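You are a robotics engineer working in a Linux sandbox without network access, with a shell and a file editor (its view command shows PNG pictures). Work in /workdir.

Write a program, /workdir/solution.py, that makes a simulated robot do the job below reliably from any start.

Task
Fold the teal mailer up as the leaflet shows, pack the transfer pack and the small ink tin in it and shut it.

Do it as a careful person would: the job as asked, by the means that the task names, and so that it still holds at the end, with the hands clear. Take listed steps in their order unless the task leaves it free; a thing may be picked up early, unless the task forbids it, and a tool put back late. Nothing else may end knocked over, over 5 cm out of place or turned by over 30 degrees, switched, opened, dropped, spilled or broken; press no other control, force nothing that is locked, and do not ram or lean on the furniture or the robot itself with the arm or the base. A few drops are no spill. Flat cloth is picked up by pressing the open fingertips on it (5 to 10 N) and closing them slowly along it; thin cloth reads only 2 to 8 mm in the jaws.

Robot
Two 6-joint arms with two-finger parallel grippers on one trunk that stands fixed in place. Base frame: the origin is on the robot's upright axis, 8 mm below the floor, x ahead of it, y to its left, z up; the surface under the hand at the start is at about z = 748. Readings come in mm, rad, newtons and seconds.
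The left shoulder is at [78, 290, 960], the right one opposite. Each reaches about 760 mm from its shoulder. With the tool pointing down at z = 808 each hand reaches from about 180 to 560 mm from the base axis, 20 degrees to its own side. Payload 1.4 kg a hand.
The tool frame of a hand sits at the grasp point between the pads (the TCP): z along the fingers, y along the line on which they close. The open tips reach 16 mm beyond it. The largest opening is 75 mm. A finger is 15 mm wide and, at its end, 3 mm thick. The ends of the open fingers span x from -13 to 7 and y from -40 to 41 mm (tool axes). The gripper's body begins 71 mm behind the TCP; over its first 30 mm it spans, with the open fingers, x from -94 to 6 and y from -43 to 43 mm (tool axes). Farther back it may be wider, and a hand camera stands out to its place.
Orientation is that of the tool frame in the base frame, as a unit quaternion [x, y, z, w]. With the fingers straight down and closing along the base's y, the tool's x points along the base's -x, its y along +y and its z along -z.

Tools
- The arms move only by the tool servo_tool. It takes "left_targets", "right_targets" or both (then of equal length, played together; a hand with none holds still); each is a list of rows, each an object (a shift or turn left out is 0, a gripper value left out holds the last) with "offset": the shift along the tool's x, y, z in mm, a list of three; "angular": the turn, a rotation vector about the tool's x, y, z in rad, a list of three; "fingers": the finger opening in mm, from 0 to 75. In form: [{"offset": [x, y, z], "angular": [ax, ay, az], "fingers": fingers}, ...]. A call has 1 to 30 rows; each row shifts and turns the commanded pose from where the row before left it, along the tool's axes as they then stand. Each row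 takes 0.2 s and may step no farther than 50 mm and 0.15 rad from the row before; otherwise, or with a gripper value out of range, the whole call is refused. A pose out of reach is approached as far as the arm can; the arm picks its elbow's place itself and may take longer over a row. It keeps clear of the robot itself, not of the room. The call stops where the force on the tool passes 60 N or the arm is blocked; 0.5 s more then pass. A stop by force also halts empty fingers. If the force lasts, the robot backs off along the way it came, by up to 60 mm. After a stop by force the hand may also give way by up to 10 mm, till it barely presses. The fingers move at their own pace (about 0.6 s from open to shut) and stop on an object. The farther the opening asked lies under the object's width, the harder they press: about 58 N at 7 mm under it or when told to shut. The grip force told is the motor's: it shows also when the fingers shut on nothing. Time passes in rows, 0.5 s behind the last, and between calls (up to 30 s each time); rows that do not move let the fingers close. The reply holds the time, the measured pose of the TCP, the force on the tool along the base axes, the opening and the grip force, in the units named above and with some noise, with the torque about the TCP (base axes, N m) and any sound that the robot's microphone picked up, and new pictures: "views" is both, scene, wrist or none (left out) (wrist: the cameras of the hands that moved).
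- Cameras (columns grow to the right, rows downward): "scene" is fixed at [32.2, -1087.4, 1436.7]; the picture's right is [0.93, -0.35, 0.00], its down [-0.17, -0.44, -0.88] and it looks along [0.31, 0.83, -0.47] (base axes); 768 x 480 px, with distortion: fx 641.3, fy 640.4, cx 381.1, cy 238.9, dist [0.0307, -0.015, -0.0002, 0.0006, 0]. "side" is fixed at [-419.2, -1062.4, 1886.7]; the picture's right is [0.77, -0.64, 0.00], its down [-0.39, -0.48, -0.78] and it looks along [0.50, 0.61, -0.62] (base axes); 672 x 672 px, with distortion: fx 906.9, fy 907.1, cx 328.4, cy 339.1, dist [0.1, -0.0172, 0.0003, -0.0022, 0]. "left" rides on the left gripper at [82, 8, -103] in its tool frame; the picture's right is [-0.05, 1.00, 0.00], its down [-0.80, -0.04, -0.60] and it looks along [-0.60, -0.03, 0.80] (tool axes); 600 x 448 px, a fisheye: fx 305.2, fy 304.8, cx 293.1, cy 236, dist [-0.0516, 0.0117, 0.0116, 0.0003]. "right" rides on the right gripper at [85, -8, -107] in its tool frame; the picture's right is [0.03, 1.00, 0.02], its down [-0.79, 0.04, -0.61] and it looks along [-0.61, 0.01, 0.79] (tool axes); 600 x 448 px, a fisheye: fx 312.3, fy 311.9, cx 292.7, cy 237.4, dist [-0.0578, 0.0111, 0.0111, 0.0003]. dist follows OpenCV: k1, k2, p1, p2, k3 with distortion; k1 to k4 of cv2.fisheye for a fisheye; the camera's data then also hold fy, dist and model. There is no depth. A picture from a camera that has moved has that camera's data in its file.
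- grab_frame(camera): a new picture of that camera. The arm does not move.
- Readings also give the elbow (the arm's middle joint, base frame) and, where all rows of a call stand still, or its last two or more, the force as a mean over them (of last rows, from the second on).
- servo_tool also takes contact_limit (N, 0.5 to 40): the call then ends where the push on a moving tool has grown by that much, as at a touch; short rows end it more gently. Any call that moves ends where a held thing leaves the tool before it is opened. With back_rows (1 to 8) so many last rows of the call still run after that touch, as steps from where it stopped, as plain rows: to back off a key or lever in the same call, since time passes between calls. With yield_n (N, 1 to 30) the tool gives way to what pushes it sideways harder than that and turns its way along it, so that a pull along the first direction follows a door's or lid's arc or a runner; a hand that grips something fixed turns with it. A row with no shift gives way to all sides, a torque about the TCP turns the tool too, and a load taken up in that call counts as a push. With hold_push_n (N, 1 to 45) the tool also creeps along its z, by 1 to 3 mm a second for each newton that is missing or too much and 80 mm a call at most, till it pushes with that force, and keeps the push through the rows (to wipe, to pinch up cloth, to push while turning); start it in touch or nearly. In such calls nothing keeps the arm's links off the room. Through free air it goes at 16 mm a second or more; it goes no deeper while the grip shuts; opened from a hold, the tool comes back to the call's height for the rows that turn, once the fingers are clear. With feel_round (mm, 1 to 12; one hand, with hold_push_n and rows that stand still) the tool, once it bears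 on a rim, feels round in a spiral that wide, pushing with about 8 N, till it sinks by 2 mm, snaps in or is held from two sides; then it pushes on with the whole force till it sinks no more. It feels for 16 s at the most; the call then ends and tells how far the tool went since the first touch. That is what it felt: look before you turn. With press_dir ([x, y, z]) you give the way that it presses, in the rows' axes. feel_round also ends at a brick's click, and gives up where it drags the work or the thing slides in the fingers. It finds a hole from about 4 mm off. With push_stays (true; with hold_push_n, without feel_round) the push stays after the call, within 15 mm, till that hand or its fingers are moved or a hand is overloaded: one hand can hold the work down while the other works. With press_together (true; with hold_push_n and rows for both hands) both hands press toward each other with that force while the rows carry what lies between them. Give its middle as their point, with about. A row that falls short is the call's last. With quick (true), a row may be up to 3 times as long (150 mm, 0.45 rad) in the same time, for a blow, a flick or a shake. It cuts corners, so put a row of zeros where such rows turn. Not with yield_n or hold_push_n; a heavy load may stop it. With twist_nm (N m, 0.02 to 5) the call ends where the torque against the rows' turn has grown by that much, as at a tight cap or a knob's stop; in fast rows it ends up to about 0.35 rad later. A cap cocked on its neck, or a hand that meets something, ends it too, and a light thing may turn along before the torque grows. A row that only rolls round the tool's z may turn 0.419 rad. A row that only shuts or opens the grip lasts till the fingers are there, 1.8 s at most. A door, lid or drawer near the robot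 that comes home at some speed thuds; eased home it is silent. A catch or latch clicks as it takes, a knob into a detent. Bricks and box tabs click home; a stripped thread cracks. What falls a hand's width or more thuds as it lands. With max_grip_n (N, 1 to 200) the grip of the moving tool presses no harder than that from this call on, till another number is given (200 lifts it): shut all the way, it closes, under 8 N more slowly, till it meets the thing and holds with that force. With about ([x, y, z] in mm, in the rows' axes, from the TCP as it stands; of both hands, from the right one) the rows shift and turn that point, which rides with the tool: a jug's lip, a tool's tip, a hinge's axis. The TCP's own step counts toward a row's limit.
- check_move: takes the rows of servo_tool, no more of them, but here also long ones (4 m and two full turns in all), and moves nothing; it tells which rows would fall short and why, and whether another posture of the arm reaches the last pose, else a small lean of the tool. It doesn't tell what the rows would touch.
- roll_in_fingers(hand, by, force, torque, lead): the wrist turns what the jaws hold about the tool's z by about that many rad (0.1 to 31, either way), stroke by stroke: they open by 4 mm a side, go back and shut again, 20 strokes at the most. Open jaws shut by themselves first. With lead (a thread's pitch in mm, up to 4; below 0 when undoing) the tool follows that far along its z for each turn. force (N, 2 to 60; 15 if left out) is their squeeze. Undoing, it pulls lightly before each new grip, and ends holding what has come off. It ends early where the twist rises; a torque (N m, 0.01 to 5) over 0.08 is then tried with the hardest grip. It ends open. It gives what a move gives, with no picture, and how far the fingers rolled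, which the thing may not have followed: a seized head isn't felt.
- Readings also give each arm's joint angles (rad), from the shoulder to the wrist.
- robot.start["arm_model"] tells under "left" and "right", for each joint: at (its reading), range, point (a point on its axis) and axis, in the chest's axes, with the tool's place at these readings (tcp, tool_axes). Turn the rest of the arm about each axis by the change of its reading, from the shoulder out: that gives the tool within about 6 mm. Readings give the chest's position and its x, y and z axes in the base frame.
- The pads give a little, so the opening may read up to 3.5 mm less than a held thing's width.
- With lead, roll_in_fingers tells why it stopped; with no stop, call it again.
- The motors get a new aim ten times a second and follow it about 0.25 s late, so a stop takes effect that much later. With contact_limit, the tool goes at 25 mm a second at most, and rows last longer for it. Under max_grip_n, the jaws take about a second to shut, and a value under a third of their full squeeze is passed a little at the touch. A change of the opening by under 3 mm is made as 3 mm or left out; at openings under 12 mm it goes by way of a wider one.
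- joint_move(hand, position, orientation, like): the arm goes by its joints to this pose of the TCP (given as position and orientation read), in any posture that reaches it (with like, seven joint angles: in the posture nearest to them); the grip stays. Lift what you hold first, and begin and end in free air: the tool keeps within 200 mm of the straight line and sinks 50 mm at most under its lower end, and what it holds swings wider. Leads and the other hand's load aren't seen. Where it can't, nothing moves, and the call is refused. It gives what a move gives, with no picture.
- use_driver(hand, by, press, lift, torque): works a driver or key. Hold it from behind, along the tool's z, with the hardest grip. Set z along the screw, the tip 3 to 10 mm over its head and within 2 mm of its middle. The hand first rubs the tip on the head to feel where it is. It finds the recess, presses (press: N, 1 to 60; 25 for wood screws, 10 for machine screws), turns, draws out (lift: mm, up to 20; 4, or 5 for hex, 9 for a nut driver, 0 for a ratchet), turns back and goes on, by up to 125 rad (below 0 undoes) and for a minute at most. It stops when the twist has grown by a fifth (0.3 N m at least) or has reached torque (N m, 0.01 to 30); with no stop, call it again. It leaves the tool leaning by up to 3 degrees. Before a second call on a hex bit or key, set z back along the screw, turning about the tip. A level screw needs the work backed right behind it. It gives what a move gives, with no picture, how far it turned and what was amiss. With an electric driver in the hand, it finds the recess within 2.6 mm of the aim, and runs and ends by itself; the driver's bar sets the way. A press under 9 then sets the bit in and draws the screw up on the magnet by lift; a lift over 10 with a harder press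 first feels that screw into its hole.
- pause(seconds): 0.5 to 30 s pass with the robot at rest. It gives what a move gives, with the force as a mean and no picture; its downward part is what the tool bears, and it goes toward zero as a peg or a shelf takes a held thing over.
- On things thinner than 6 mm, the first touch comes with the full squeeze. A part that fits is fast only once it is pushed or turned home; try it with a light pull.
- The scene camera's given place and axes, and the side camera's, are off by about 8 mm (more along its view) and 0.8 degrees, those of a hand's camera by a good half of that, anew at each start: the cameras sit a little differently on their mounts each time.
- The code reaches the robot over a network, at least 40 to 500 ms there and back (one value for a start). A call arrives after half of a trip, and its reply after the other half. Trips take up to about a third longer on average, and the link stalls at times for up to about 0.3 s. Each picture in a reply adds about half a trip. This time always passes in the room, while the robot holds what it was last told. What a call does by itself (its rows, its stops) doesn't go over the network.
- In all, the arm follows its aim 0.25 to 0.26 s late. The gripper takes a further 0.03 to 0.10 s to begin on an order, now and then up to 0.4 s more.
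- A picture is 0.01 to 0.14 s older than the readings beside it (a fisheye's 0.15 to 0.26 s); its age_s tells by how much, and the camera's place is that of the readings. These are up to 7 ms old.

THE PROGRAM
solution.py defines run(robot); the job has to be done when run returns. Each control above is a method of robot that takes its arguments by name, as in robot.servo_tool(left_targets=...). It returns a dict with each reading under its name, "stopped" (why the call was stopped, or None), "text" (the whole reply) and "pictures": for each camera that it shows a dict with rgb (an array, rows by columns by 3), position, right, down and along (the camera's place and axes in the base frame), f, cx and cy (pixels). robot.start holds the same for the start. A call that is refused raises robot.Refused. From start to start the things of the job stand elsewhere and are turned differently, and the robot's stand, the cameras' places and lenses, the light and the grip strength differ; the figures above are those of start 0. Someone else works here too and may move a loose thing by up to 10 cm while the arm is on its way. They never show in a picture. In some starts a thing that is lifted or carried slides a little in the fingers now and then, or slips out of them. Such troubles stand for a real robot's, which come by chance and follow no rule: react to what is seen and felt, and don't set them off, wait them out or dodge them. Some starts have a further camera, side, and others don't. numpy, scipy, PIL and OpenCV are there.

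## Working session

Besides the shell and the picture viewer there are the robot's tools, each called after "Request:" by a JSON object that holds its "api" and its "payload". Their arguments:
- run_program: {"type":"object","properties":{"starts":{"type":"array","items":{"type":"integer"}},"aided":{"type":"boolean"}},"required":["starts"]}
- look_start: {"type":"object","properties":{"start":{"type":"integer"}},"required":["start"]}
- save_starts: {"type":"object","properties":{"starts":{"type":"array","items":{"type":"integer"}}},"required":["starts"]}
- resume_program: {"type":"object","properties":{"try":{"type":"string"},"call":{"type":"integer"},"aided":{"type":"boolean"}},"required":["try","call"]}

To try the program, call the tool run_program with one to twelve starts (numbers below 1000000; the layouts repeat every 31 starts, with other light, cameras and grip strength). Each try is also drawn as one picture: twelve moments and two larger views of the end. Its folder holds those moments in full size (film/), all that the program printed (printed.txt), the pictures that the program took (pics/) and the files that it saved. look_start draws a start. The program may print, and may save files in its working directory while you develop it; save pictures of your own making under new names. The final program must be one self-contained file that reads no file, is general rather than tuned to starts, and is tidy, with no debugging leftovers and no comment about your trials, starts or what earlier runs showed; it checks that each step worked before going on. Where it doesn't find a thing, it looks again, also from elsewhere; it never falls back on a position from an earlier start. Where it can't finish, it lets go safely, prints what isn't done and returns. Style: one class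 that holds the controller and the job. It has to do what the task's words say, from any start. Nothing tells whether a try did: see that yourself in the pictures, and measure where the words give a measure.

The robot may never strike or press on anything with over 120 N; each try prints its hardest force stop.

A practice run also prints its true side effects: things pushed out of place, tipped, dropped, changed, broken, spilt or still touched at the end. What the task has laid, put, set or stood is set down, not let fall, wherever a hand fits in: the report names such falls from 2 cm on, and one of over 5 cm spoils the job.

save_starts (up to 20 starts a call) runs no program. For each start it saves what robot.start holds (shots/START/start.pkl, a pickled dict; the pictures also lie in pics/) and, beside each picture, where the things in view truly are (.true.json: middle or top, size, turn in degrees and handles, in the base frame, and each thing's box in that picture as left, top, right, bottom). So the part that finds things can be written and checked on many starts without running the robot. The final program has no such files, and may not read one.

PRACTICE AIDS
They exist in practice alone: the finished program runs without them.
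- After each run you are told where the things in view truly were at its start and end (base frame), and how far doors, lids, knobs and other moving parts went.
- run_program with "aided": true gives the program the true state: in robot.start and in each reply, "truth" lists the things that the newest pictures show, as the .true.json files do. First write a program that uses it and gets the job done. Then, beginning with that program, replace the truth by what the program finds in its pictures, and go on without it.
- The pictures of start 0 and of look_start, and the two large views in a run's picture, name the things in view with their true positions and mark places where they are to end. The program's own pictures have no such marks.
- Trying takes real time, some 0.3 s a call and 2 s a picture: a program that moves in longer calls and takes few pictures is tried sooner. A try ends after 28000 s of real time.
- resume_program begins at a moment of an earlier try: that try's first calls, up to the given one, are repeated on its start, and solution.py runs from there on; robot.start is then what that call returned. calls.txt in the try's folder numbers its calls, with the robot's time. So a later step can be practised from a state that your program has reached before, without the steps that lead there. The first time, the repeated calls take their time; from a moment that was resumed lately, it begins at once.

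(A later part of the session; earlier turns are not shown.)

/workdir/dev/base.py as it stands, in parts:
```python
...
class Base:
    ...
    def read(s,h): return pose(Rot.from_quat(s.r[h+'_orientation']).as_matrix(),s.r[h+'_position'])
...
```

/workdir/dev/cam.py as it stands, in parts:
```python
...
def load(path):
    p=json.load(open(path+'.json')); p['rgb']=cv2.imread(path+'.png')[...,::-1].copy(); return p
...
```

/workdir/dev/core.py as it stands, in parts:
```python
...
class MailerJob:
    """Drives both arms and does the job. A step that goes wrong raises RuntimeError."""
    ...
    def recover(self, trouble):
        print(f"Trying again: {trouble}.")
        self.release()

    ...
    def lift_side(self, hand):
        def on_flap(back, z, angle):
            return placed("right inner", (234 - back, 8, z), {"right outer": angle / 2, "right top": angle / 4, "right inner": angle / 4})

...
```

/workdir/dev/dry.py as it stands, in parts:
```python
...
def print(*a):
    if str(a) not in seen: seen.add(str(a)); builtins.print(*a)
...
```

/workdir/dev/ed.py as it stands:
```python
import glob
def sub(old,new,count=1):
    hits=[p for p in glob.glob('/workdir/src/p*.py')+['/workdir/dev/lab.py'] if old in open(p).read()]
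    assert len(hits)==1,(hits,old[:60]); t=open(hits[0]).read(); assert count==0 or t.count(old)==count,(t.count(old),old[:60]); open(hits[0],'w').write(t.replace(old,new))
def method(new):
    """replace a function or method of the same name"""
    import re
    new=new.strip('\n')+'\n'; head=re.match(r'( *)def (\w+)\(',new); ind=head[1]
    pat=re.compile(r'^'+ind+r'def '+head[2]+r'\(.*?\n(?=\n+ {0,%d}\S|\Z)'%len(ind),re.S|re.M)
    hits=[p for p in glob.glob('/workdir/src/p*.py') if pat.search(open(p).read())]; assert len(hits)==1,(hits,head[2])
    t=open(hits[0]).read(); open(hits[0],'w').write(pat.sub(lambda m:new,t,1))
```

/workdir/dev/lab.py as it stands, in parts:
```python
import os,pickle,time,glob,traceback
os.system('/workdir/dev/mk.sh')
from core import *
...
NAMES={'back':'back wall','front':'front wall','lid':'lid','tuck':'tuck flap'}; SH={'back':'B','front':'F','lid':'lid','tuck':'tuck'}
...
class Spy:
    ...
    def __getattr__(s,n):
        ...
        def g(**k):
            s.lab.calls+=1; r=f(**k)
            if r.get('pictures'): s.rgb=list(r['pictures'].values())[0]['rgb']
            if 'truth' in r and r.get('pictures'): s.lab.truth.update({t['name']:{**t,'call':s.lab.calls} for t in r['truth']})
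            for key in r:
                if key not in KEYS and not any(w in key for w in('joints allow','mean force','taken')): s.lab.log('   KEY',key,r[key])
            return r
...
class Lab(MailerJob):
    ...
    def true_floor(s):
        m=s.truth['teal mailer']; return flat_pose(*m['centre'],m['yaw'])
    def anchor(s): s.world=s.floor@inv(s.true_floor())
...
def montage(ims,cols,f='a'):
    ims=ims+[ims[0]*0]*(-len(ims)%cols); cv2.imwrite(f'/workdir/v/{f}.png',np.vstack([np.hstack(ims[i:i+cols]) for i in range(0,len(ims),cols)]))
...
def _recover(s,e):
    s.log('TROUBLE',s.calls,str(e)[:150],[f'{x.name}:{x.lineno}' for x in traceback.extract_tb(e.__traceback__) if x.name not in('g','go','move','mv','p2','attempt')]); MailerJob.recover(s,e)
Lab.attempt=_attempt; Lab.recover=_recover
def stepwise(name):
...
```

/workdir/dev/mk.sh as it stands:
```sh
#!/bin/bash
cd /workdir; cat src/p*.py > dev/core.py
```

```bash
cd /workdir; ./S 4
```

```text
## 084_start1 >> calibrate >> crease left wing >> crease right wing @119 Lw=95 >> lift_front right @151 F=23 Rfe=33 >> raise_front right @166 F=47 @175 Rfe=-1 @191 F=88 Lfe=-37 Rfe=-37 >> turn_ear left @196 Rw=94 @205 Lfe=7 >> turn_ear left @219 Lfe=85 >> turn_ear right @233 Rfe=7 >> turn_ear right @247 Rfe=85 >> crease left back ear @269 Lbe=94 >> crease right back ear @291 Rbe=93 >> fold_side right @308 B=82 lid=-33 Lbe=89 Rbe=89 @321 F=90 Rt=39 Ri=3 ERR Rt-27 0.78 @332 Lfe=82 Ri=67 ERR Rt+12 Ri-13 @343 ERR Rt+12 Ri-13 @354 Lbe=86 ERR Rt+12 Ri-14 @365 Lfe=78 ERR Rt+12 Ri-14 @376 ERR Rt+12 Ri-14 @387 ERR Lfe+5 Rt+12 Ri-14 TROUBLE 395 the right wall didn't lock ['fold_side:1505'] find_mailer 404 B=36 F=83 Lfe=67 Ro=50 ERR F-15 Lbe-6 Lfe-70 Rbe+7 Rfe-40 Rt+13 Ri-12 find_mailer 408 ERR Lfe-70 Rt+11 Ri-12 >> bring_back @418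 F=71 ERR F+9 Lfe-70 Rfe-7 Rt+11 Ri-12 0.79 >> turn_ear left @423 F=79 lid=-29 Rbe=112 Rfe=136 Ro=62 Rt=42 Ri=75 yaw-2 ERR B+5 Lfe-70 Rbe-24 Rfe-59 Ro-13 Rt+7 Ri-20 Rw-6 TROUBLE 425 the fingers didn't catch the card ['turn_ear:1401', 'pinch:1255'] find_mailer 434 F=84 Rbe=93 Rfe=85 Ro=51 Ri=69 ERR Rfe-43 Rt+13 Ri-12 find_mailer 438 ERR Rt+13 Ri-14 >> bring_back @448 F=74 ERR Rt+13 Ri-13 >> turn_ear left @453 F=89 Rbe=120 Rfe=151 Ro=75 Rt=36 Ri=78 | box[-1 6] ERR F-12 Rbe-26 Rfe-68 Ro-24 Rt+16 Ri-22 0.79 @462 B=33 Lfe=84 Rbe=93 Rfe=89 Ro=52 Ri=69 ERR F-8 Lfe-75 Rfe-23 Rt+14 Ri-15 >> turn_ear left @467 Rbe=107 Rfe=101 Ro=57 Rt=30 Ri=89 | box[-2 5] ERR F-5 Lfe-75 Rbe-14 Rfe-35 Rt+20 Ri-35 TROUBLE 469 the fingers didn't catch the card ['turn_ear:1401', 'pinch:1255'] find_mailer 478 Rbe=93 Rfe=89 Ro=47 Rt=37 Ri=69 | box[-1 -14] ERR B-10 F+14 Lfe-87 Rfe-56 Rt+16 Ri-16 0.77 find_mailer 482 | box[0 -11] ERR F+14 Lfe-84 Rfe-34 Rt+13 Ri-17 0.78 >> bring_back TROUBLE 485 the fingers didn't catch the card ['bring_back:1616', 'pinch:1255'] find_mailer 494 F=82 | box[0 -14] ERR B-10 F+13 Lfe-84 Rfe-57 Rt+16 Ri-16 0.79 find_mailer 498 | box[0 -10] ERR F+13 Lfe-84 Rfe-32 Rt+10 Ri-22 Rw-7 0.74 >> bring_back @508 B=36 | box[-1 -15] ERR B-7 F+18 Lfe-84 Rbe-10 Rfe-30 Rt+5 Ri-26 0.67 >> bring_back TROUBLE 511 the fingers didn't catch the card ['bring_back:1616', 'pinch:1255'] find_mailer 520 | box[2 -15] ERR B-14 F+16 Lfe-84 Rbe-11 Rfe+19 Rt+9 Ri-23 0.75 find_mailer 524 | box[0 -12] ERR F+15 Lfe-84 Rbe-8 Rfe+19 Rt+6 Ri-25 Rw-5 0.70 >> turn_ear left @529 F=86 Rbe=113 Rfe=144 Ro=60 Rt=33 Ri=86 ERR F+6 Lfe-84 Rbe-27 Rfe-37 Ro-7 Rt+13 Ri-40 Rw-6 0.66 TROUBLE 531 the fingers didn't catch the card ['turn_ear:1401', 'pinch:1255'] find_mailer 540 Rbe=93 Rfe=92 Ro=47 Rt=38 Ri=69 | box[0 -15] ERR B-14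 F+17 Lbe-9 Lfe-81 Rbe-8 Rfe-53 Rt+11 Ri-15 0.77 find_mailer 544 | box[0 -12] ERR F+17 Lfe-85 Lw-5 Rbe-9 Rfe-32 Rt+11 Ri-15 0.76 >> bring_back TROUBLE 547 the fingers didn't catch the card ['bring_back:1616', 'pinch:1255'] find_mailer 556 F=83 | box[0 -14] ERR B-11 F+15 Lfe-85 Rbe-8 Rfe-56 Rt+14 Ri-16 0.74 find_mailer 560 | box[-1 -8] ERR Lfe-75 Rbe-7 Rfe-41 Rt+10 Ri-23 0.76 >> bring_back @570 F=74 ERR B-11 F+11 Lfe-81 Rfe-41 Rt+10 Ri-23 0.70 >> turn_ear left @575 F=82 Rbe=111 Rfe=132 Ro=58 Rt=43 Ri=76 | box[-2 4] ERR Lfe-81 Rbe-23 Rfe-81 Ro-7 Rt+5 Ri-30 Rw-7 TROUBLE 577 the fingers didn't catch the card ['turn_ear:1401', 'pinch:1255'] find_mailer 586 B=32 Rbe=93 Rfe=92 Ro=44 Rt=38 Ri=69 | box[-1 -17] ERR B-8 F+12 Lfe-86 Rfe-61 Rt+10 Ri-18 0.74 find_mailer 590 | box[-1 -10] ERR F+11 Lfe-85 Rfe-40 Rt+7 Ri-20 0.75 >> bring_back @600 B=35 | box[-2 -14] ERR F+16 Lfe-85 Rbe-6 Rfe-40 Ri-23 0.66 >> turn_ear left @LOST 605 B=38 F=85 Rbe=96 Rfe=97 Ro=38 Rt=44 Ri=81 | box[-1 -14] ERR B-8 F+15 lid-13 Lfe-85 Rbe-9 Rfe-45 Ro+8 Ri-35 Rw-6 0.55 TROUBLE 605 the mailer isn't where it was ['turn_ear:1397', 'hold:1245', 'look:1033', '_measure:105', 'measure:1041'] find_mailer 614 Rbe=73 Rfe=88 Ro=34 Rt=38 Ri=69 | box[2 -19] ERR F+19 Lfe-85 Rbe+14 Rfe-54 Ro+13 Ri-42 0.72 find_mailer 618 | box[0 -13] ERR F+21 Lfe-85 Lw-8 Rbe-8 Rfe-53 Ro+17 Ri-38 0.67 >> bring_back TROUBLE 621 the fingers didn't catch the card ['bring_back:1616', 'pinch:1255'] find_mailer 630 | box[2 -17] ERR B-8 F+19 Lbe+6 Lfe-85 Rbe-8 Rfe-54 Ro+13 Ri-42 0.71 find_mailer 634 | box[0 -10] ERR F+18 Lfe-85 Rfe-55 Ro+14 Ri-36 0.64 >> bring_back @644 | box[-4 -16] ERR F+20 Lfe-85 Rfe-55 Ro+7 Rt+7 Ri-26 0.61 >> bring_back TROUBLE 647 the fingers didn't catch the card ['bring_back:1616', 'pinch:1255'] find_mailer 656 ERR Lfe-85 Rfe-53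 Rt+15 Ri-16 find_mailer 660 ERR Lfe-85 Rt+17 Ri-16 >> turn_ear left @665 B=31 Rbe=56 Ro=8 Rt=42 Ri=79 | box[0 4] ERR B+5 Lfe-85 Rbe+22 Ro+25 Rt+12 Ri-26 0.74 TROUBLE 667 the fingers didn't catch the card ['turn_ear:1401', 'pinch:1255'] find_mailer 676 Rbe=73 Rfe=85 Ro=18 Rt=35 Ri=62 ERR Lbe+5 Lfe-85 Rbe+12 Rfe-77 Ro+29 Rt-14 Ri-58 find_mailer 680 ERR Lfe-84 Rbe+8 Rfe-78 Ro+31 Rt+10 Ri-23 0.78 >> turn_ear left @685 B=18 lid=-24 Rbe=66 ERR B+16 lid-6 Lfe-84 Rbe+15 Rfe-78 Ro+33 Rt+11 Ri-21 0.67 TROUBLE 687 the fingers didn't catch the card ['turn_ear:1401', 'pinch:1255'] find_mailer 696 B=25 Rbe=73 Rt=30 Ri=54 ERR Lfe-84 Rbe+8 Rfe-79 Ro+29 Rt+11 Ri-23 find_mailer 700 ERR Lfe-86 Rfe-80 Ro+27 Rt-16 Ri-54 0.76 >> bring_back @710 F=79 ERR Lfe-86 Rfe-67 Ro+27 Rt-16 Ri-54 0.76 >> turn_ear left @715 B=17 Rbe=67 ERR lid-6 Lfe-86 Rbe+8 Rfe-66 Ro+28 Rt-16 Ri-55 TROUBLE 717 the fingers didn't catch the card ['turn_ear:1401', 'pinch:1255'] find_mailer 726 B=25 Rbe=73 | box[-1 -6] ERR B+5 Lfe-86 Rbe+14 Rfe-81 Ro+25 Rt-9 Ri-50 0.78 find_mailer 730 ERR F+9 Lfe-84 Rfe-76 Ro+27 Rt-17 Ri-54 0.64 >> bring_back @740 B=28 F=82 | box[-2 -4] ERR Lfe-84 Rfe-77 Ro+26 Rt-16 Ri-54 0.76 >> turn_ear left @745 B=16 lid=-22 Rbe=67 Ri=58 ERR B+7 Lfe-84 Rfe-77 Ro+27 Rt-18 Ri-58 0.73 TROUBLE 747 the fingers didn't catch the card ['turn_ear:1401', 'pinch:1255'] find_mailer 756 B=23 Rbe=73 Ri=54 ERR Lfe-84 Rbe+14 Rfe-80 Ro+27 Rt-13 Ri-52 find_mailer 760 ERR Lfe-84 Rfe-72 Ro+27 Rt-16 Ri-54 0.76 >> bring_back @770 B=26 ERR Lfe-84 Rfe-79 Ro+26 Rt-15 Ri-54 0.75 >> turn_ear left @775 B=17 Rbe=65 | box[-4 2] ERR Lfe-84 Rbe+7 Rfe-79 Ro+29 Rt-15 Ri-54 TROUBLE 777 the fingers didn't catch the card ['turn_ear:1401', 'pinch:1255'] find_mailer 786 B=23 Rbe=73 ERR Lbe+5 Lfe-84 Rbe+15 Rfe-80 Ro+27 Rt-13 Ri-52 find_mailer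 790 ERR F+9 Lfe-84 Rfe-77 Ro+25 Rt-13 Ri-52 0.72 >> bring_back @800 B=26 F=87 | box[-3 -4] ERR F+6 Lfe-84 Rfe-79 Ro+25 Rt-12 Ri-52 0.75 >> turn_ear left @805 B=17 Rbe=66 ERR F+6 Lfe-84 Rfe-79 Ro+27 Rt-12 Ri-52 0.77 TROUBLE 807 the fingers didn't catch the card ['turn_ear:1401', 'pinch:1255'] find_mailer 816 B=23 Rbe=73 ERR B-10 Lbe-6 Lfe-84 Rbe+14 Rfe-82 Ro+27 Rt-12 Ri-52 find_mailer 820 ERR Lfe-84 Rfe-81 Ro+26 Rt-14 Ri-52 0.79 >> bring_back @830 | box[-3 -4] ERR F+5 Lfe-84 Rfe-79 Ro+25 Rt-12 Ri-52 0.77 >> turn_ear left @835 B=17 Rbe=66 ERR F+6 lid-5 Lfe-84 Rbe+6 Rfe-79 Ro+27 Rt-12 Ri-52 0.76 TROUBLE 837 the fingers didn't catch the card ['turn_ear:1401', 'pinch:1255'] find_mailer 846 B=23 Rbe=73 | box[5 -2] ERR B-9 Lfe-84 Rfe-85 Ro+27 Rt-15 Ri-54 0.75 find_mailer 850 ERR Lfe-84 Rfe-81 Ro+28 Rt-15 Ri-54 0.76 >> bring_back @860 ERR F+6 Lfe-84 Rfe-80 Ro+25 Rt-13 Ri-52 0.79 >> turn_ear left @865 B=17 Rbe=66 ERR F+5 lid-6 Lfe-84 Rbe+7 Rfe-80 Ro+27 Rt-13 Ri-52 Rw-8 0.76 TROUBLE 867 the fingers didn't catch the card ['turn_ear:1401', 'pinch:1255'] find_mailer 876 B=23 Rbe=73 ERR Lfe-84 Rfe-85 Ro+28 Rt-14 Ri-54 0.79 find_mailer 880 ERR Lfe-84 Rfe-81 Ro+27 Rt-15 Ri-54 0.76 >> bring_back @890 ERR F+6 Lfe-84 Rfe-79 Ro+26 Rt-15 Ri-54 0.76 >> turn_ear left @895 B=17 Rbe=67 ERR F+6 lid-5 Lfe-84 Rfe-79 Ro+28 Rt-15 Ri-56 Rw-14 0.74 TROUBLE 897 the fingers didn't catch the card ['turn_ear:1401', 'pinch:1255'] find_mailer 906 B=23 Rbe=73 ERR B-9 Lbe-6 Lfe-84 Rbe+14 Rfe-85 Ro+27 Rt-13 Ri-52 0.79 find_mailer 910 ERR Lfe-84 Rfe-81 Ro+26 Rt-15 Ri-52 0.79 >> bring_back @920 | box[-3 -4] ERR F+5 Lfe-84 Rfe-79 Ro+25 Rt-14 Ri-52 0.76 >> turn_ear left @925 B=17 Rbe=69 ERR F+6 lid-6 Lfe-84 Rfe-79 Ro+26 Rt-15 Ri-54 0.78 TROUBLE 927 the fingers didn't catch the card ['turn_ear:1401', 'pinch:1255']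 find_mailer 936 B=23 Rbe=73 | box[-2 -4] ERR B+13 Lfe-84 Rbe+14 Rfe-81 Ro+28 Rt-12 Ri-52 find_mailer 940 ERR Lfe-84 Rfe-81 Ro+24 Rt-13 Ri-52 0.77 >> bring_back @950 B=27 | box[-3 -4] ERR F+7 Lfe-84 Rfe-79 Ro+24 Rt-12 Ri-52 0.76 >> turn_ear left @955 B=16 Rbe=66 ERR F+6 lid-7 Lfe-84 Rfe-79 Ro+26 Rt-12 Ri-52 0.75 TROUBLE 957 the fingers didn't catch the card ['turn_ear:1401', 'pinch:1255'] find_mailer 966 B=23 Rbe=73 ERR Lfe-84 Rbe-10 Rfe-85 Ro+29 Rt-14 Ri-54 find_mailer 970 ERR Lfe-84 Rbe-5 Rfe-85 Ro+25 Rt-12 Ri-52 0.77 >> bring_back @980 B=26 | box[-4 -6] ERR F+6 Lfe-84 Rbe-6 Rfe-85 Ro+24 Rt-13 Ri-52 0.76 >> turn_ear left @985 B=17 Rbe=66 ERR F+6 Lfe-84 Rfe-85 Ro+27 Rt-13 Ri-52 0.79 TROUBLE 987 the fingers didn't catch the card ['turn_ear:1401', 'pinch:1255'] find_mailer 996 B=23 Rbe=73 ERR Lfe-84 Rfe-85 Ro+27 Rt-14 Ri-54 find_mailer 1000 ERR Lfe-84 Rfe-73 Ro+27 Rt-16 Ri-54 0.75 >> turn_ear left @1005 B=15 Rbe=66 | box[-2 4] ERR Lfe-84 Rbe+6 Rfe-73 Ro+28 Rt-16 Ri-54 Rw-9 TROUBLE 1007 the fingers didn't catch the card ['turn_ear:1401', 'pinch:1255'] find_mailer 1016 B=22 Rbe=73 ERR B-5 Lbe-6 Lfe-84 Rfe-82 Ro+27 Rt-10 Ri-52 find_mailer 1020 ERR Lfe-84 Rfe-82 Ro+25 Rt-14 Ri-52 0.78
Giving up: it didn't work to bring the mailer within reach. Not done: bring the mailer within reach; turn the left front ear in; roll the right wall over the ears; roll the left wall over the ears; put the transfer pack in; put the small ink tin in; shut the lid.
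 
## 084_start12 >> calibrate >> crease left wing >> crease right wing @119 Lw=96 >> lift_front right TROUBLE 145 the front wall's ear wasn't caught ['lift_front:1344'] find_mailer 154 Rfe=4 find_mailer 158 >> lift_front right @173 F=23 Rfe=36 | box[2 5] >> raise_front right @178 | box[2 5] @188 F=47 | box[1 4] @197 Rfe=-0 | box[0 4] @213 F=88 Lfe=-34 Rfe=-30 >> turn_ear left @218 Rw=94 | box[1 5] @227 Lfe=8 | box[2 4] >> turn_ear left @232 | box[4 3] @241 Lfe=86 | box[2 5] >> turn_ear right @246 | box[1 5] @255 Rfe=7 | box[1 4] >> turn_ear right @269 Rfe=86 | box[0 4] >> crease left back ear @274 | box[2 4] @291 Lbe=95 | box[1 4] >> crease right back ear @313 Rbe=96 | box[2 4] >> fold_side right @330 B=90 lid=-42 Lbe=88 Rbe=90 ERR Lbe+6 @343 | box[3 5] ERR F-6 @356 | box[3 4] ERR F-7 @369 Lfe=89 | box[3 4] ERR F-7 @382 Lbe=91 ERR F-6 @395 | box[3 4] ERR F-6 @408 | box[3 4] ERR F-6 @421 Lfe=92 | box[3 4] ERR F-6 Lfe-5 TROUBLE 431 the right wall didn't lock ['fold_side:1505'] find_mailer 440 B=42 F=74 Lbe=88 Lfe=83 ERR Lfe-84 Rbe-15 Rfe-87 find_mailer 444 ERR Rfe-87 >> bring_back @454 F=71 | box[1 4] ERR Rfe-87 >> raise_front right @459 B=33 lid=-38 Lbe=84 ERR B+9 Rfe-87 0.74 @474 F=89 Lbe=87 ERR Lfe-86 >> turn_ear left @479 B=36 lid=-27 Rbe=95 Ro=4 ERR lid-6 Lfe-86 Rbe-6 TROUBLE 481 the fingers didn't catch the card ['turn_ear:1401', 'pinch:1255'] find_mailer 490 Rbe=75 Ro=0 ERR Lfe-86 Rbe+15 find_mailer 494 ERR Lfe-86 >> turn_ear left @499 B=19 Rbe=64 ERR B+7 lid-9 Lfe-86 Rbe+12 TROUBLE 501 the fingers didn't catch the card ['turn_ear:1401', 'pinch:1255'] find_mailer 510 B=26 Rbe=75 ERR Lfe-86 Rbe+14 find_mailer 514 ERR Lfe-86 Rfe-89 >> bring_back @524 B=30 F=85 ERR Lfe-86 Rfe-89 >> turn_ear left @529 B=19 Rbe=68 ERR B+6 lid-9 Lfe-86 Rbe+7 Rfe-89 TROUBLE 531 the fingers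 didn't catch the card ['turn_ear:1401', 'pinch:1255'] find_mailer 540 B=26 Rbe=75 | box[2 4] ERR Lfe-86 Rbe+12 Rfe-89 find_mailer 544 ERR Lfe-86 Rfe-89 >> bring_back @554 B=30 F=82 ERR Lfe-86 Rfe-89 >> turn_ear left @559 B=20 Rbe=66 ERR lid-8 Lfe-86 Rbe+10 Rfe-89 TROUBLE 561 the fingers didn't catch the card ['turn_ear:1401', 'pinch:1255'] find_mailer 570 B=26 Rbe=75 | box[1 4] ERR Lfe-86 Rbe+16 find_mailer 574 ERR Lfe-83 Rfe-32 0.78 >> bring_back @584 B=29 F=79 ERR Lfe-83 Rfe-29 >> turn_ear left @589 B=20 Rbe=63 ERR lid-6 Lfe-83 Rbe+14 Rfe-29 TROUBLE 591 the fingers didn't catch the card ['turn_ear:1401', 'pinch:1255'] find_mailer 600 B=27 Rbe=75 ERR B+7 Lfe-83 Rbe+13 Rfe-89 find_mailer 604 ERR F+11 Lfe-83 Rfe-89 0.76 >> bring_back @614 B=31 F=87 ERR Lfe-83 Rfe-89 >> turn_ear left @619 B=21 Rbe=65 ERR B+5 lid-9 Lfe-83 Rbe+9 Rfe-89 0.79 TROUBLE 621 the fingers didn't catch the card ['turn_ear:1401', 'pinch:1255'] find_mailer 630 B=26 Rbe=75 | box[1 4] ERR Lfe-83 Rbe+12 Rfe-89 find_mailer 634 | box[1 5] >> bring_back >> fold_side right @655 B=92 lid=-35 Lbe=92 Rbe=90 ERR Rbe-12 @668 | box[3 5] 0.77 @679 lid=-40 Lbe=98 Rt=43 Ri=67 | box[-14 -8] ERR B+8 Lbe-7 Rt+27 Ri+21 0.68 @690 Ri=70 | box[-21 -10] ERR B+12 lid-6 Lbe-7 Rt+46 Ri+22 0.72 @695 | box[-34 -4] ERR B+13 F-8 Lbe-7 Rt+19 Ri+12 0.67 @706 Lbe=92 Ri=81 | box[-36 4] ERR B+10 Ri-25 0.68 @717 Lbe=86 Ri=78 ERR Ri-76 0.71 @728 Rfe=82 Ri=72 ERR Ri-69 0.73 TROUBLE 736 the right wall didn't lock ['fold_side:1505'] KEY stops so far 1, the hardest at 60 N KEY stopped in row 2 (left) the force on the tool passed its limit at 60 N (the readings are from after the stop) KEY stops so far 1, the hardest at 60 N KEY stops so far 1, the hardest at 60 N KEY stops so far 1, the hardest at 60 N KEY stops so far 1, the hardest at 60 N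 find_mailer 745 B=43 Lfe=70 Rfe=80 Ro=12 Rt=28 ERR B-10 Lbe+10 Lfe-67 Rbe-10 Rfe-78 Ro+33 Rt-6 Ri-66 KEY stops so far 1, the hardest at 60 N KEY stops so far 1, the hardest at 60 N find_mailer 749 ERR Lfe-73 Rfe-76 Ro+32 Rt-14 Ri-71 0.76 >> bring_back KEY stops so far 1, the hardest at 60 N KEY stops so far 1, the hardest at 60 N KEY stops so far 1, the hardest at 60 N KEY stops so far 1, the hardest at 60 N KEY stops so far 1, the hardest at 60 N KEY stops so far 1, the hardest at 60 N KEY stops so far 1, the hardest at 60 N KEY stops so far 1, the hardest at 60 N @759 F=71 | box[2 4] ERR F+13 Lfe-73 Rfe-74 Ro+33 Rt-10 Ri-69 0.68 >> turn_ear left KEY stops so far 1, the hardest at 60 N KEY stops so far 1, the hardest at 60 N KEY stops so far 1, the hardest at 60 N KEY stops so far 1, the hardest at 60 N @764 B=36 lid=-26 Rbe=98 ERR F+13 lid-8 Lfe-73 Rbe-10 Rfe-77 Ro+33 Rt-10 Ri-69 0.71 KEY stops so far 1, the hardest at 60 N KEY stops so far 1, the hardest at 60 N TROUBLE 766 the fingers didn't catch the card ['turn_ear:1401', 'pinch:1255'] KEY stops so far 1, the hardest at 60 N KEY stops so far 1, the hardest at 60 N KEY stops so far 1, the hardest at 60 N KEY stops so far 1, the hardest at 60 N KEY stops so far 1, the hardest at 60 N KEY stops so far 1, the hardest at 60 N KEY stops so far 1, the hardest at 60 N find_mailer 775 Rbe=96 ERR B+6 Rfe-77 Ro+29 Ri-62 KEY stops so far 1, the hardest at 60 N KEY stops so far 1, the hardest at 60 N find_mailer 779 ERR Rfe-77 Ro+31 Rt-14 Ri-71 0.73 >> bring_back KEY stops so far 1, the hardest at 60 N KEY stops so far 1, the hardest at 60 N KEY stops so far 1, the hardest at 60 N KEY stops so far 1, the hardest at 60 N KEY stops so far 1, the hardest at 60 N KEY stops so far 1, the hardest at 60 N KEY stops so far 1, the hardest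 at 60 N KEY stops so far 1, the hardest at 60 N @789 ERR Rfe-77 R< truncated 11674 characters >_back KEY stops so far 1, the hardest at 60 N KEY stops so far 1, the hardest at 60 N KEY stops so far 1, the hardest at 60 N KEY stops so far 1, the hardest at 60 N KEY stops so far 1, the hardest at 60 N KEY stops so far 1, the hardest at 60 N KEY stops so far 1, the hardest at 60 N KEY stops so far 1, the hardest at 60 N @1070 B=29 ERR Rfe-76 Ro+31 Rt-11 Ri-63 0.79 >> turn_ear left KEY stops so far 1, the hardest at 60 N KEY stops so far 1, the hardest at 60 N KEY stops so far 1, the hardest at 60 N KEY stops so far 1, the hardest at 60 N @1075 B=18 Rbe=65 ERR Rbe+9 Rfe-76 Ro+31 Rt-11 Ri-63 KEY stops so far 1, the hardest at 60 N KEY stops so far 1, the hardest at 60 N KEY stops so far 1, the hardest at 60 N KEY stops so far 1, the hardest at 60 N KEY stops so far 1, the hardest at 60 N KEY stops so far 1, the hardest at 60 N KEY stops so far 1, the hardest at 60 N @1084 B=24 Lfe=89 Rbe=71 | box[0 4] ERR Rfe-76 Ro+32 Rt-12 Ri-63 0.72 >> fold_side right KEY stops so far 1, the hardest at 60 N KEY stops so far 1, the hardest at 60 N KEY stops so far 1, the hardest at 60 N KEY stops so far 1, the hardest at 60 N KEY stops so far 1, the hardest at 60 N KEY stops so far 1, the hardest at 60 N KEY stops so far 1, the hardest at 60 N KEY stops so far 1, the hardest at 60 N KEY stops so far 1, the hardest at 60 N KEY stops so far 1, the hardest at 60 N @LOST 1095 B=92 lid=-34 | box[0 4] ERR Rfe-76 Ri-63 0.54 TROUBLE 1095 the mailer isn't where it was ['fold_side:1496', 'look:1033', '_measure:105', 'measure:1041'] KEY stops so far 1, the hardest at 60 N KEY stops so far 1, the hardest at 60 N KEY stops so far 1, the hardest at 60 N KEY stops so far 1, the hardest at 60 N KEY stops so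 far 1, the hardest at 60 N KEY stops so far 1, the hardest at 60 N KEY stops so far 1, the hardest at 60 N find_mailer 1104 B=41 Lfe=76 Rbe=90 | box[7 -15] ERR B-6 F+18 Lfe-80 Rfe-77 Ro+30 Rt-8 Ri-63 0.74 KEY stops so far 1, the hardest at 60 N KEY stops so far 1, the hardest at 60 N find_mailer 1108 | box[2 -8] ERR F+15 Lfe-80 Rfe-80 Ro+32 Rt-9 Ri-63 0.67 >> bring_back KEY stops so far 1, the hardest at 60 N KEY stops so far 1, the hardest at 60 N KEY stops so far 1, the hardest at 60 N KEY stops so far 1, the hardest at 60 N KEY stops so far 1, the hardest at 60 N KEY stops so far 1, the hardest at 60 N KEY stops so far 1, the hardest at 60 N KEY stops so far 1, the hardest at 60 N @LOST 1118 | box[-2 5] ERR B-10 F+14 Lfe-80 Rfe-80 Ro+31 Rt-9 Ri-63 0.60 TROUBLE 1118 the mailer isn't where it was ['look:1033', '_measure:105', 'measure:1041'] KEY stops so far 1, the hardest at 60 N KEY stops so far 1, the hardest at 60 N KEY stops so far 1, the hardest at 60 N KEY stops so far 1, the hardest at 60 N KEY stops so far 1, the hardest at 60 N KEY stops so far 1, the hardest at 60 N KEY stops so far 1, the hardest at 60 N find_mailer 1127 | box[0 5] ERR Lfe-74 Rfe-73 Ro+31 Ri-60 KEY stops so far 1, the hardest at 60 N KEY stops so far 1, the hardest at 60 N find_mailer 1131 ERR Lfe-76 Rfe-79 Ro+32 Rt-12 Ri-65 0.80 >> turn_ear left KEY stops so far 1, the hardest at 60 N KEY stops so far 1, the hardest at 60 N KEY stops so far 1, the hardest at 60 N KEY stops so far 1, the hardest at 60 N @1136 lid=-29 Rbe=105 ERR lid-7 Lfe-76 Rbe-15 Rfe-80 Ro+32 Rt-12 Ri-65 KEY stops so far 1, the hardest at 60 N KEY stops so far 1, the hardest at 60 N TROUBLE 1138 the fingers didn't catch the card ['turn_ear:1401', 'pinch:1255'] KEY stops so far 1, the hardest at 60 N KEY stops so far 1, the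 hardest at 60 N KEY stops so far 1, the hardest at 60 N KEY stops so far 1, the hardest at 60 N KEY stops so far 1, the hardest at 60 N KEY stops so far 1, the hardest at 60 N KEY stops so far 1, the hardest at 60 N find_mailer 1147 B=35 Rbe=91 | box[2 4] ERR B+7 Lbe-11 Rfe-79 Ro+31 Rt+6 Ri-55 KEY stops so far 1, the hardest at 60 N KEY stops so far 1, the hardest at 60 N find_mailer 1151 ERR Lfe-80 Rfe-79 Ro+30 Rt-10 Ri-66 0.79 >> bring_back KEY stops so far 1, the hardest at 60 N KEY stops so far 1, the hardest at 60 N KEY stops so far 1, the hardest at 60 N KEY stops so far 1, the hardest at 60 N KEY stops so far 1, the hardest at 60 N KEY stops so far 1, the hardest at 60 N KEY stops so far 1, the hardest at 60 N KEY stops so far 1, the hardest at 60 N @1161 B=38 F=75 ERR Lfe-80 Rfe-76 Ro+31 Rt-6 Ri-63 0.75 >> turn_ear left KEY stops so far 1, the hardest at 60 N KEY stops so far 1, the hardest at 60 N KEY stops so far 1, the hardest at 60 N KEY stops so far 1, the hardest at 60 N @1166 lid=-26 Rbe=96 ERR lid-7 Lfe-80 Rbe-6 Rfe-76 Ro+31 Rt-6 Ri-63 KEY stops so far 1, the hardest at 60 N KEY stops so far 1, the hardest at 60 N TROUBLE 1168 the fingers didn't catch the card ['turn_ear:1401', 'pinch:1255'] KEY stops so far 1, the hardest at 60 N KEY stops so far 1, the hardest at 60 N KEY stops so far 1, the hardest at 60 N KEY stops so far 1, the hardest at 60 N KEY stops so far 1, the hardest at 60 N KEY stops so far 1, the hardest at 60 N KEY stops so far 1, the hardest at 60 N find_mailer 1177 B=34 Rbe=71 ERR Lfe-80 Rfe-80 Ro+34 Rt+7 Ri-53 KEY stops so far 1, the hardest at 60 N KEY stops so far 1, the hardest at 60 N find_mailer 1181 ERR F+39 Lfe-80 Rfe-80 Ro+31 Rt+22 Ri-27 0.67 >> turn_ear left KEY stops so far 1, the hardest at 60 N KEY stops so far 1, the hardest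 at 60 N KEY stops so far 1, the hardest at 60 N KEY stops so far 1, the hardest at 60 N @1186 B=20 Rbe=61 | box[4 4] ERR F+41 Lfe-80 Rbe+11 Rfe-80 Ro+31 Rt+23 Ri-26 Rw+6 0.78 KEY stops so far 1, the hardest at 60 N KEY stops so far 1, the hardest at 60 N TROUBLE 1188 the fingers didn't catch the card ['turn_ear:1401', 'pinch:1255'] KEY stops so far 1, the hardest at 60 N KEY stops so far 1, the hardest at 60 N KEY stops so far 1, the hardest at 60 N KEY stops so far 1, the hardest at 60 N KEY stops so far 1, the hardest at 60 N KEY stops so far 1, the hardest at 60 N KEY stops so far 1, the hardest at 60 N find_mailer 1197 B=26 Rbe=71 ERR B+7 Lbe-12 Lfe-80 Rfe-74 Ro+28 Rt+20 Ri-30 0.79 KEY stops so far 1, the hardest at 60 N KEY stops so far 1, the hardest at 60 N find_mailer 1201 | box[2 4] ERR F+16 Lfe-80 Rfe-75 Ro+31 Rt-9 Ri-65 0.69 >> bring_back KEY stops so far 1, the hardest at 60 N KEY stops so far 1, the hardest at 60 N KEY stops so far 1, the hardest at 60 N KEY stops so far 1, the hardest at 60 N KEY stops so far 1, the hardest at 60 N KEY stops so far 1, the hardest at 60 N KEY stops so far 1, the hardest at 60 N KEY stops so far 1, the hardest at 60 N @1211 B=30 F=89 ERR Lfe-80 Rfe-82 Ro+30 Rt-8 Ri-62 0.77 >> turn_ear left KEY stops so far 1, the hardest at 60 N KEY stops so far 1, the hardest at 60 N KEY stops so far 1, the hardest at 60 N KEY stops so far 1, the hardest at 60 N @1216 B=20 Rbe=59 ERR lid-6 Lfe-80 Rbe+11 Rfe-82 Ro+30 Rt-8 Ri-62 KEY stops so far 1, the hardest at 60 N KEY stops so far 1, the hardest at 60 N TROUBLE 1218 the fingers didn't catch the card ['turn_ear:1401', 'pinch:1255'] KEY stops so far 1, the hardest at 60 N KEY stops so far 1, the hardest at 60 N KEY stops so far 1, the hardest at 60 N KEY stops so far 1, the hardest at 60 N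 KEY stops so far 1, the hardest at 60 N KEY stops so far 1, the hardest at 60 N KEY stops so far 1, the hardest at 60 N find_mailer 1227 B=27 Rbe=71 ERR Rbe+18 Rfe-80 Ro+31 Ri-56 KEY stops so far 1, the hardest at 60 N KEY stops so far 1, the hardest at 60 N find_mailer 1231 ERR Rbe+6 Ro+30 Rt-9 Ri-62 0.77 >> bring_back KEY stops so far 1, the hardest at 60 N KEY stops so far 1, the hardest at 60 N KEY stops so far 1, the hardest at 60 N KEY stops so far 1, the hardest at 60 N KEY stops so far 1, the hardest at 60 N KEY stops so far 1, the hardest at 60 N KEY stops so far 1, the hardest at 60 N KEY stops so far 1, the hardest at 60 N @1241 ERR Ro+29 Rt-10 Ri-62 0.77 KEY stops so far 1, the hardest at 60 N KEY stops so far 1, the hardest at 60 N KEY stops so far 1, the hardest at 60 N KEY stops so far 1, the hardest at 60 N
Giving up: it didn't work to roll the right wall over the ears. Not done: roll the right wall over the ears; roll the left wall over the ears; put the transfer pack in; put the small ink tin in; shut the lid.
 
## 084_start2 >> calibrate >> crease left wing >> crease right wing @124 Lw=96 >> lift_front right @156 F=23 Rfe=34 >> raise_front right @171 F=48 @180 Rfe=0 @196 F=91 Lfe=-42 Rfe=-42 >> turn_ear left @201 Rw=96 @210 Lfe=6 >> turn_ear left @224 Lfe=86 >> turn_ear right @238 Rfe=7 >> turn_ear right @252 Rfe=86 >> crease left back ear @274 Lbe=94 >> crease right back ear @279 ERR F-7 @296 Rbe=94 | box[1 6] ERR F-7 >> fold_side right @313 B=88 lid=-40 Lbe=89 Rbe=90 ERR F-8 Lbe+6 @326 ERR F-8 @339 Rt=15 Ri=3 ERR F-8 click, click @350 Lfe=83 Rfe=90 Rt=90 @356 Ro=90 Ri=90 ERR Rt-19 >> bring_back @366 Rw=89 ERR Lw+5 Rt-18 >> fold_side left @372 ERR Lw+5 Rt-20 Rw+5 @385 ERR Lw+5 Rt-20 @398 Lt=18 Li=4 ERR Rt-20 click, click @409 Lfe=90 Lt=90 ERR Lt-22 Rt-21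 @420 Lo=90 ERR Rt-22 @426 Li=89 ERR Lt-25 Rt-20 >> pack transfer pack >> put_in transfer pack @442 ERR Lt-27 Rt-19 filled 6064 [-26 1 10] [303 110 8] @446 ERR Lt-28 Rt-19 >> pack small ink tin >> put_in small ink tin @462 ERR Lt-28 Rt-19 filled 7904 [-26 1 10] [59 2 11] @466 ERR Lt-28 Lw+5 Rt-19 >> shut left @481 lid=2 tuck=64 | box[4 1] ERR Lt-28 Rt-19 TROUBLE 482 the tuck flap isn't between the fingers ['shut:1589', 'tuck_in:1569'] find_mailer 491 Rw=93 | box[5 -1] ERR Lo-14 Lt-20 Lw-20 Rfe-12 Rt-20 Rw-12 0.76 find_mailer 495 ERR Lo-18 Lt-24 Rbe-10 Rfe-8 Rt-25 >> set_aside transfer pack KEY stops so far 1 KEY stopped in row 19 (left) the arm was blocked (arm near the other arm) TROUBLE 515 a move was cut short (stopped in row 19 (left): the arm was blocked (arm near the other arm)) ['set_aside:1147', 'pick:1095', 'nearer_hand:1156', 'search:1019', 'look_out:989'] KEY stops so far 1 KEY stops so far 1 KEY stops so far 1 KEY stops so far 1 KEY stops so far 1 KEY stops so far 1 KEY stops so far 1 find_mailer 524 lid=6 Lw=93 ERR Lfe-6 Lt-8 Lw+6 Rbe+6 Rfe-7 Rt-20 KEY stops so far 1 KEY stops so far 1 find_mailer 528 ERR Lt-15 Rt-20 >> bring_back KEY stops so far 1 KEY stops so far 1 KEY stops so far 1 TROUBLE 531 the fingers didn't catch the card ['bring_back:1616', 'pinch:1255'] KEY stops so far 1 KEY stops so far 1 KEY stops so far 1 KEY stops so far 1 KEY stops so far 1 KEY stops so far 1 KEY stops so far 1 find_mailer 540 ERR Lfe-7 Lt-14 Rbe+18 Rfe-7 Rt-20 KEY stops so far 1 KEY stops so far 1 find_mailer 544 ERR Lfe-5 Lt-15 Rfe-6 Rt-20 >> set_aside transfer pack KEY right hand out of reach, approached as far as the arm can row 10 (row 10: the arm would meet the other arm; short by 11.0 mm and 0.07 rad) KEY stops so far 1 TROUBLE 545 a move was cut short (['right hand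 out of reach, approached as far as the arm can: row 10 (row 10: the arm would meet the other arm; short by 11.0 mm ['set_aside:1147', 'pick:1097', 'travel:897'] KEY right hand out of reach, approached as far as the arm can row 3 (row 3: the arm would meet the other arm; short by 17.0 mm and 0.0 rad) KEY stops so far 1 KEY stops so far 1 KEY stops so far 1 KEY stops so far 1 KEY stops so far 1 KEY stops so far 1 KEY stops so far 1 find_mailer 554 ERR Lt-15 Rfe-8 Rt-9 KEY stops so far 1 KEY stops so far 1 find_mailer 558 ERR Lbe+13 Lt-15 Rt-20 >> set_aside transfer pack KEY left hand out of reach, approached as far as the arm can row 12 (row 12: the arm would meet the other arm; short by 14.0 mm and 0.087 rad) KEY stops so far 1 TROUBLE 559 a move was cut short (['left hand out of reach, approached as far as the arm can: row 12 (row 12: the arm would meet the other arm; short by 14.0 mm a ['set_aside:1147', 'pick:1097', 'travel:897'] KEY left hand out of reach, approached as far as the arm can row 3 (row 3: the arm would meet the other arm; short by 41.0 mm and 0.14 rad) KEY stops so far 1 KEY stops so far 1 KEY stops so far 1 KEY stops so far 1 KEY stops so far 1 KEY stops so far 1 KEY stops so far 1 find_mailer 568 ERR Lfe-6 Lt-15 Rbe+16 Rfe-6 Rt-18 KEY stops so far 1 KEY stops so far 1 find_mailer 572 ERR Lbe+15 Lt-20 Rfe-6 Rt-20 >> set_aside transfer pack KEY right hand out of reach, approached as far as the arm can row 11 (row 11: the arm would meet the other arm; short by 28.0 mm and 0.105 rad) KEY stops so far 1 TROUBLE 573 a move was cut short (['right hand out of reach, approached as far as the arm can: row 11 (row 11: the arm would meet the other arm; short by 28.0 mm ['set_aside:1147', 'pick:1097', 'travel:897'] KEY right hand out of reach, approached as far as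 the arm can row 3 (row 3: the arm would meet the other arm; short by 36.0 mm and 0.122 rad) KEY stops so far 1 KEY stops so far 1 KEY stops so far 1 KEY stops so far 1 KEY stops so far 1 KEY stops so far 1 KEY stops so far 1 find_mailer 582 ERR Lt-20 Rfe-6 Rt-15 KEY stops so far 1 KEY stops so far 1 find_mailer 586 ERR Lbe+13 Lt-24 Rt-20 Rw-7 >> set_aside transfer pack KEY stops so far 1 KEY stops so far 1 KEY stops so far 1 KEY stops so far 1 KEY stops so far 1 KEY stops so far 1 KEY stops so far 1 KEY stops so far 1 KEY stops so far 1 KEY stops so far 1 KEY stops so far 1 KEY stops so far 1 KEY stops so far 1 KEY stops so far 1 KEY stops so far 1 KEY stops so far 1 KEY stops so far 1 KEY stops so far 1 KEY stops so far 1 KEY stops so far 1 KEY stops so far 2 KEY stopped in row 19 (left) the arm was blocked (arm near the other arm) TROUBLE 625 a move was cut short (stopped in row 19 (left): the arm was blocked (arm near the other arm)) ['set_aside:1147', 'pick:1095', 'nearer_hand:1156', 'search:1019', 'look_out:989'] KEY stops so far 2 KEY stops so far 2 KEY stops so far 2 KEY stops so far 2 KEY stops so far 2 KEY stops so far 2 KEY stops so far 2 find_mailer 634 lid=13 ERR lid+6 tuck-15 Rfe-9 Rt-20 KEY left hand out of reach, approached as far as the arm can row 4 (row 4: the arm would meet the other arm; short by 15.0 mm and 0.052 rad) KEY right hand out of reach, approached as far as the arm can row 4 (row 4: the arm would meet the other arm; short by 7.0 mm and 0.017 rad) KEY the right forearm leant on something, up to 6 N KEY stops so far 2 KEY stops so far 2 KEY stops so far 2 KEY stops so far 2 find_mailer 640 | box[0 -4] ERR lid+12 Lbe-8 Lfe-33 Lt-20 Lw-15 Rfe-10 Rw-6 KEY stops so far 2 KEY stops so far 2 KEY stops so far 2 find_mailer 645 KEY stops so far 2 KEY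 stops so far 2 KEY stops so far 2 KEY stops so far 2
Giving up: the mailer was lost from sight. Not done: move the small ink tin out of the way; bring the mailer within reach; roll the left wall over the ears; shut the lid.
 
## 084_start20 
Giving up: the blank couldn't be brought within reach of both hands. Not done: bring the mailer within reach; crease the lid's left wing; crease the lid's right wing; raise the front wall; turn the left front ear in; turn the right front ear in; turn the left back ear in; turn the right back ear in; roll the right wall over the ears; roll the left wall over the ears; put the transfer pack in; put the small ink tin in; shut the lid.
 
```

```bash
cd /workdir && python3 - <<'EOF'
import sys; sys.path.insert(0,'/workdir/dev')
from ed import *
sub("('joints allow','mean force','taken')","('joints allow','mean force','taken','stops so far')")
sub("MailerJob.recover(s,e)\n","s.troubles=getattr(s,'troubles',0)+1\n    if s.troubles>s.patience: raise SystemError('too many troubles')\n    MailerJob.recover(s,e)\nLab.patience=2\n")
t=open('S').read()
t=t.replace("        if re.fullmatch","        if 'stops so far' in l: continue\n        if re.fullmatch")
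t=t.replace("print('##',d.split('/')[-1],' '.join(out));","""o=' '.join(out)
    for x,y in(('>> crease ','>'),('>> ','>'),('left','L'),('right','R'),('transfer ',''),('small ink ',''),('find_mailer ','f@')): o=o.replace(x,y)
    if len(sys.argv)<3:
        cut=[m.start() for m in re.finditer('TROUBLE|>fold_side|>bring|>set_aside',o)]
        if cut and o[:cut[0]].count('>')<=11 and o[cut[0]:cut[0]+2]=='>f': o='(flat ok) '+o[cut[0]:]
    print('##',d.split('/')[-1],o[:1500]);""")
t=t.replace("readlines()[-1:]","read().splitlines()[-1:]")
open('S','w').write(t)
EOF
cat dev/t7.py; cat > /tmp/a.py <<'EOF'
import sys; sys.path.insert(0,'/workdir/dev')
from lab import *
ims=[]
for run,calls in(('084_start1',(308,321,332)),('084_start12',(330,343,668))):
    for c in calls:
        f=glob.glob(f'/workdir/runs/{run}/v{c}_*.pkl')[0]; d=pickle.load(open(f,'rb'))
        im=cv2.imdecode(d['png'],1)[...,::-1].copy(); cv2.putText(im,f'{run} {c}',(5,20),0,.6,(0,0,255),2); ims.append(im)
        m=d['truth']['teal mailer']; print(run,c,m['centre'],m['tilt'],[(SH[k],d['truth']['teal mailer '+n]['centre'],d['truth']['teal mailer '+n]['now']) for k,n in NAMES.items() if k in('right outer','right top','right inner') and d['truth'].get('teal mailer '+n,{}).get('call',0)>=c-1])
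montage(ims,3)
EOF
python3 /tmp/a.py
```

```text
import sys; sys.path.insert(0,'/workdir/dev')
from lab import *
# usage: run 'call,call' part...
V=[v for v in load_views(sys.argv[1]) if v['file'].split()[1][:3] in sys.argv[2].split(',')]
fit=track(V,V[0]['floor'],V[0]['angles'],sys.argv[3:])
print(fit['count'],round(fit['share'],2),{SH[k]:(round(V[0]['angles'][k]),round(fit['angles'][k]),int(fit['hits'][k]),int(fit['due'][k])) for k in NAMES},(inv(V[0]['floor'])@fit['floor'])[:2,3])
montage([draw_fit(v,fit['floor'],fit['angles'],c) for v,c in zip(V,fit['cameras'])],len(V))
084_start1 308 [405.0, 1.0, 742.0] 0 []
084_start1 321 [405.0, 1.0, 743.0] 0 [('Rt', [425.0, -161.0, 768.0], 38.9), ('Ri', [427.0, -177.0, 799.0], 2.9)]
084_start1 332 [407.0, 3.0, 742.0] 0 [('Rt', [429.0, -138.0, 795.0], 39.8), ('Ri', [425.0, -110.0, 810.0], 66.9)]
084_start12 330 [410.0, 10.0, 740.0] 0 []
084_start12 343 [411.0, 10.0, 739.0] 0 []
084_start12 668 [420.0, -3.0, 739.0] 0 [('Rt', [414.0, -155.0, 785.0], 1.3), ('Ri', [413.0, -179.0, 809.0], 1.4)]
```

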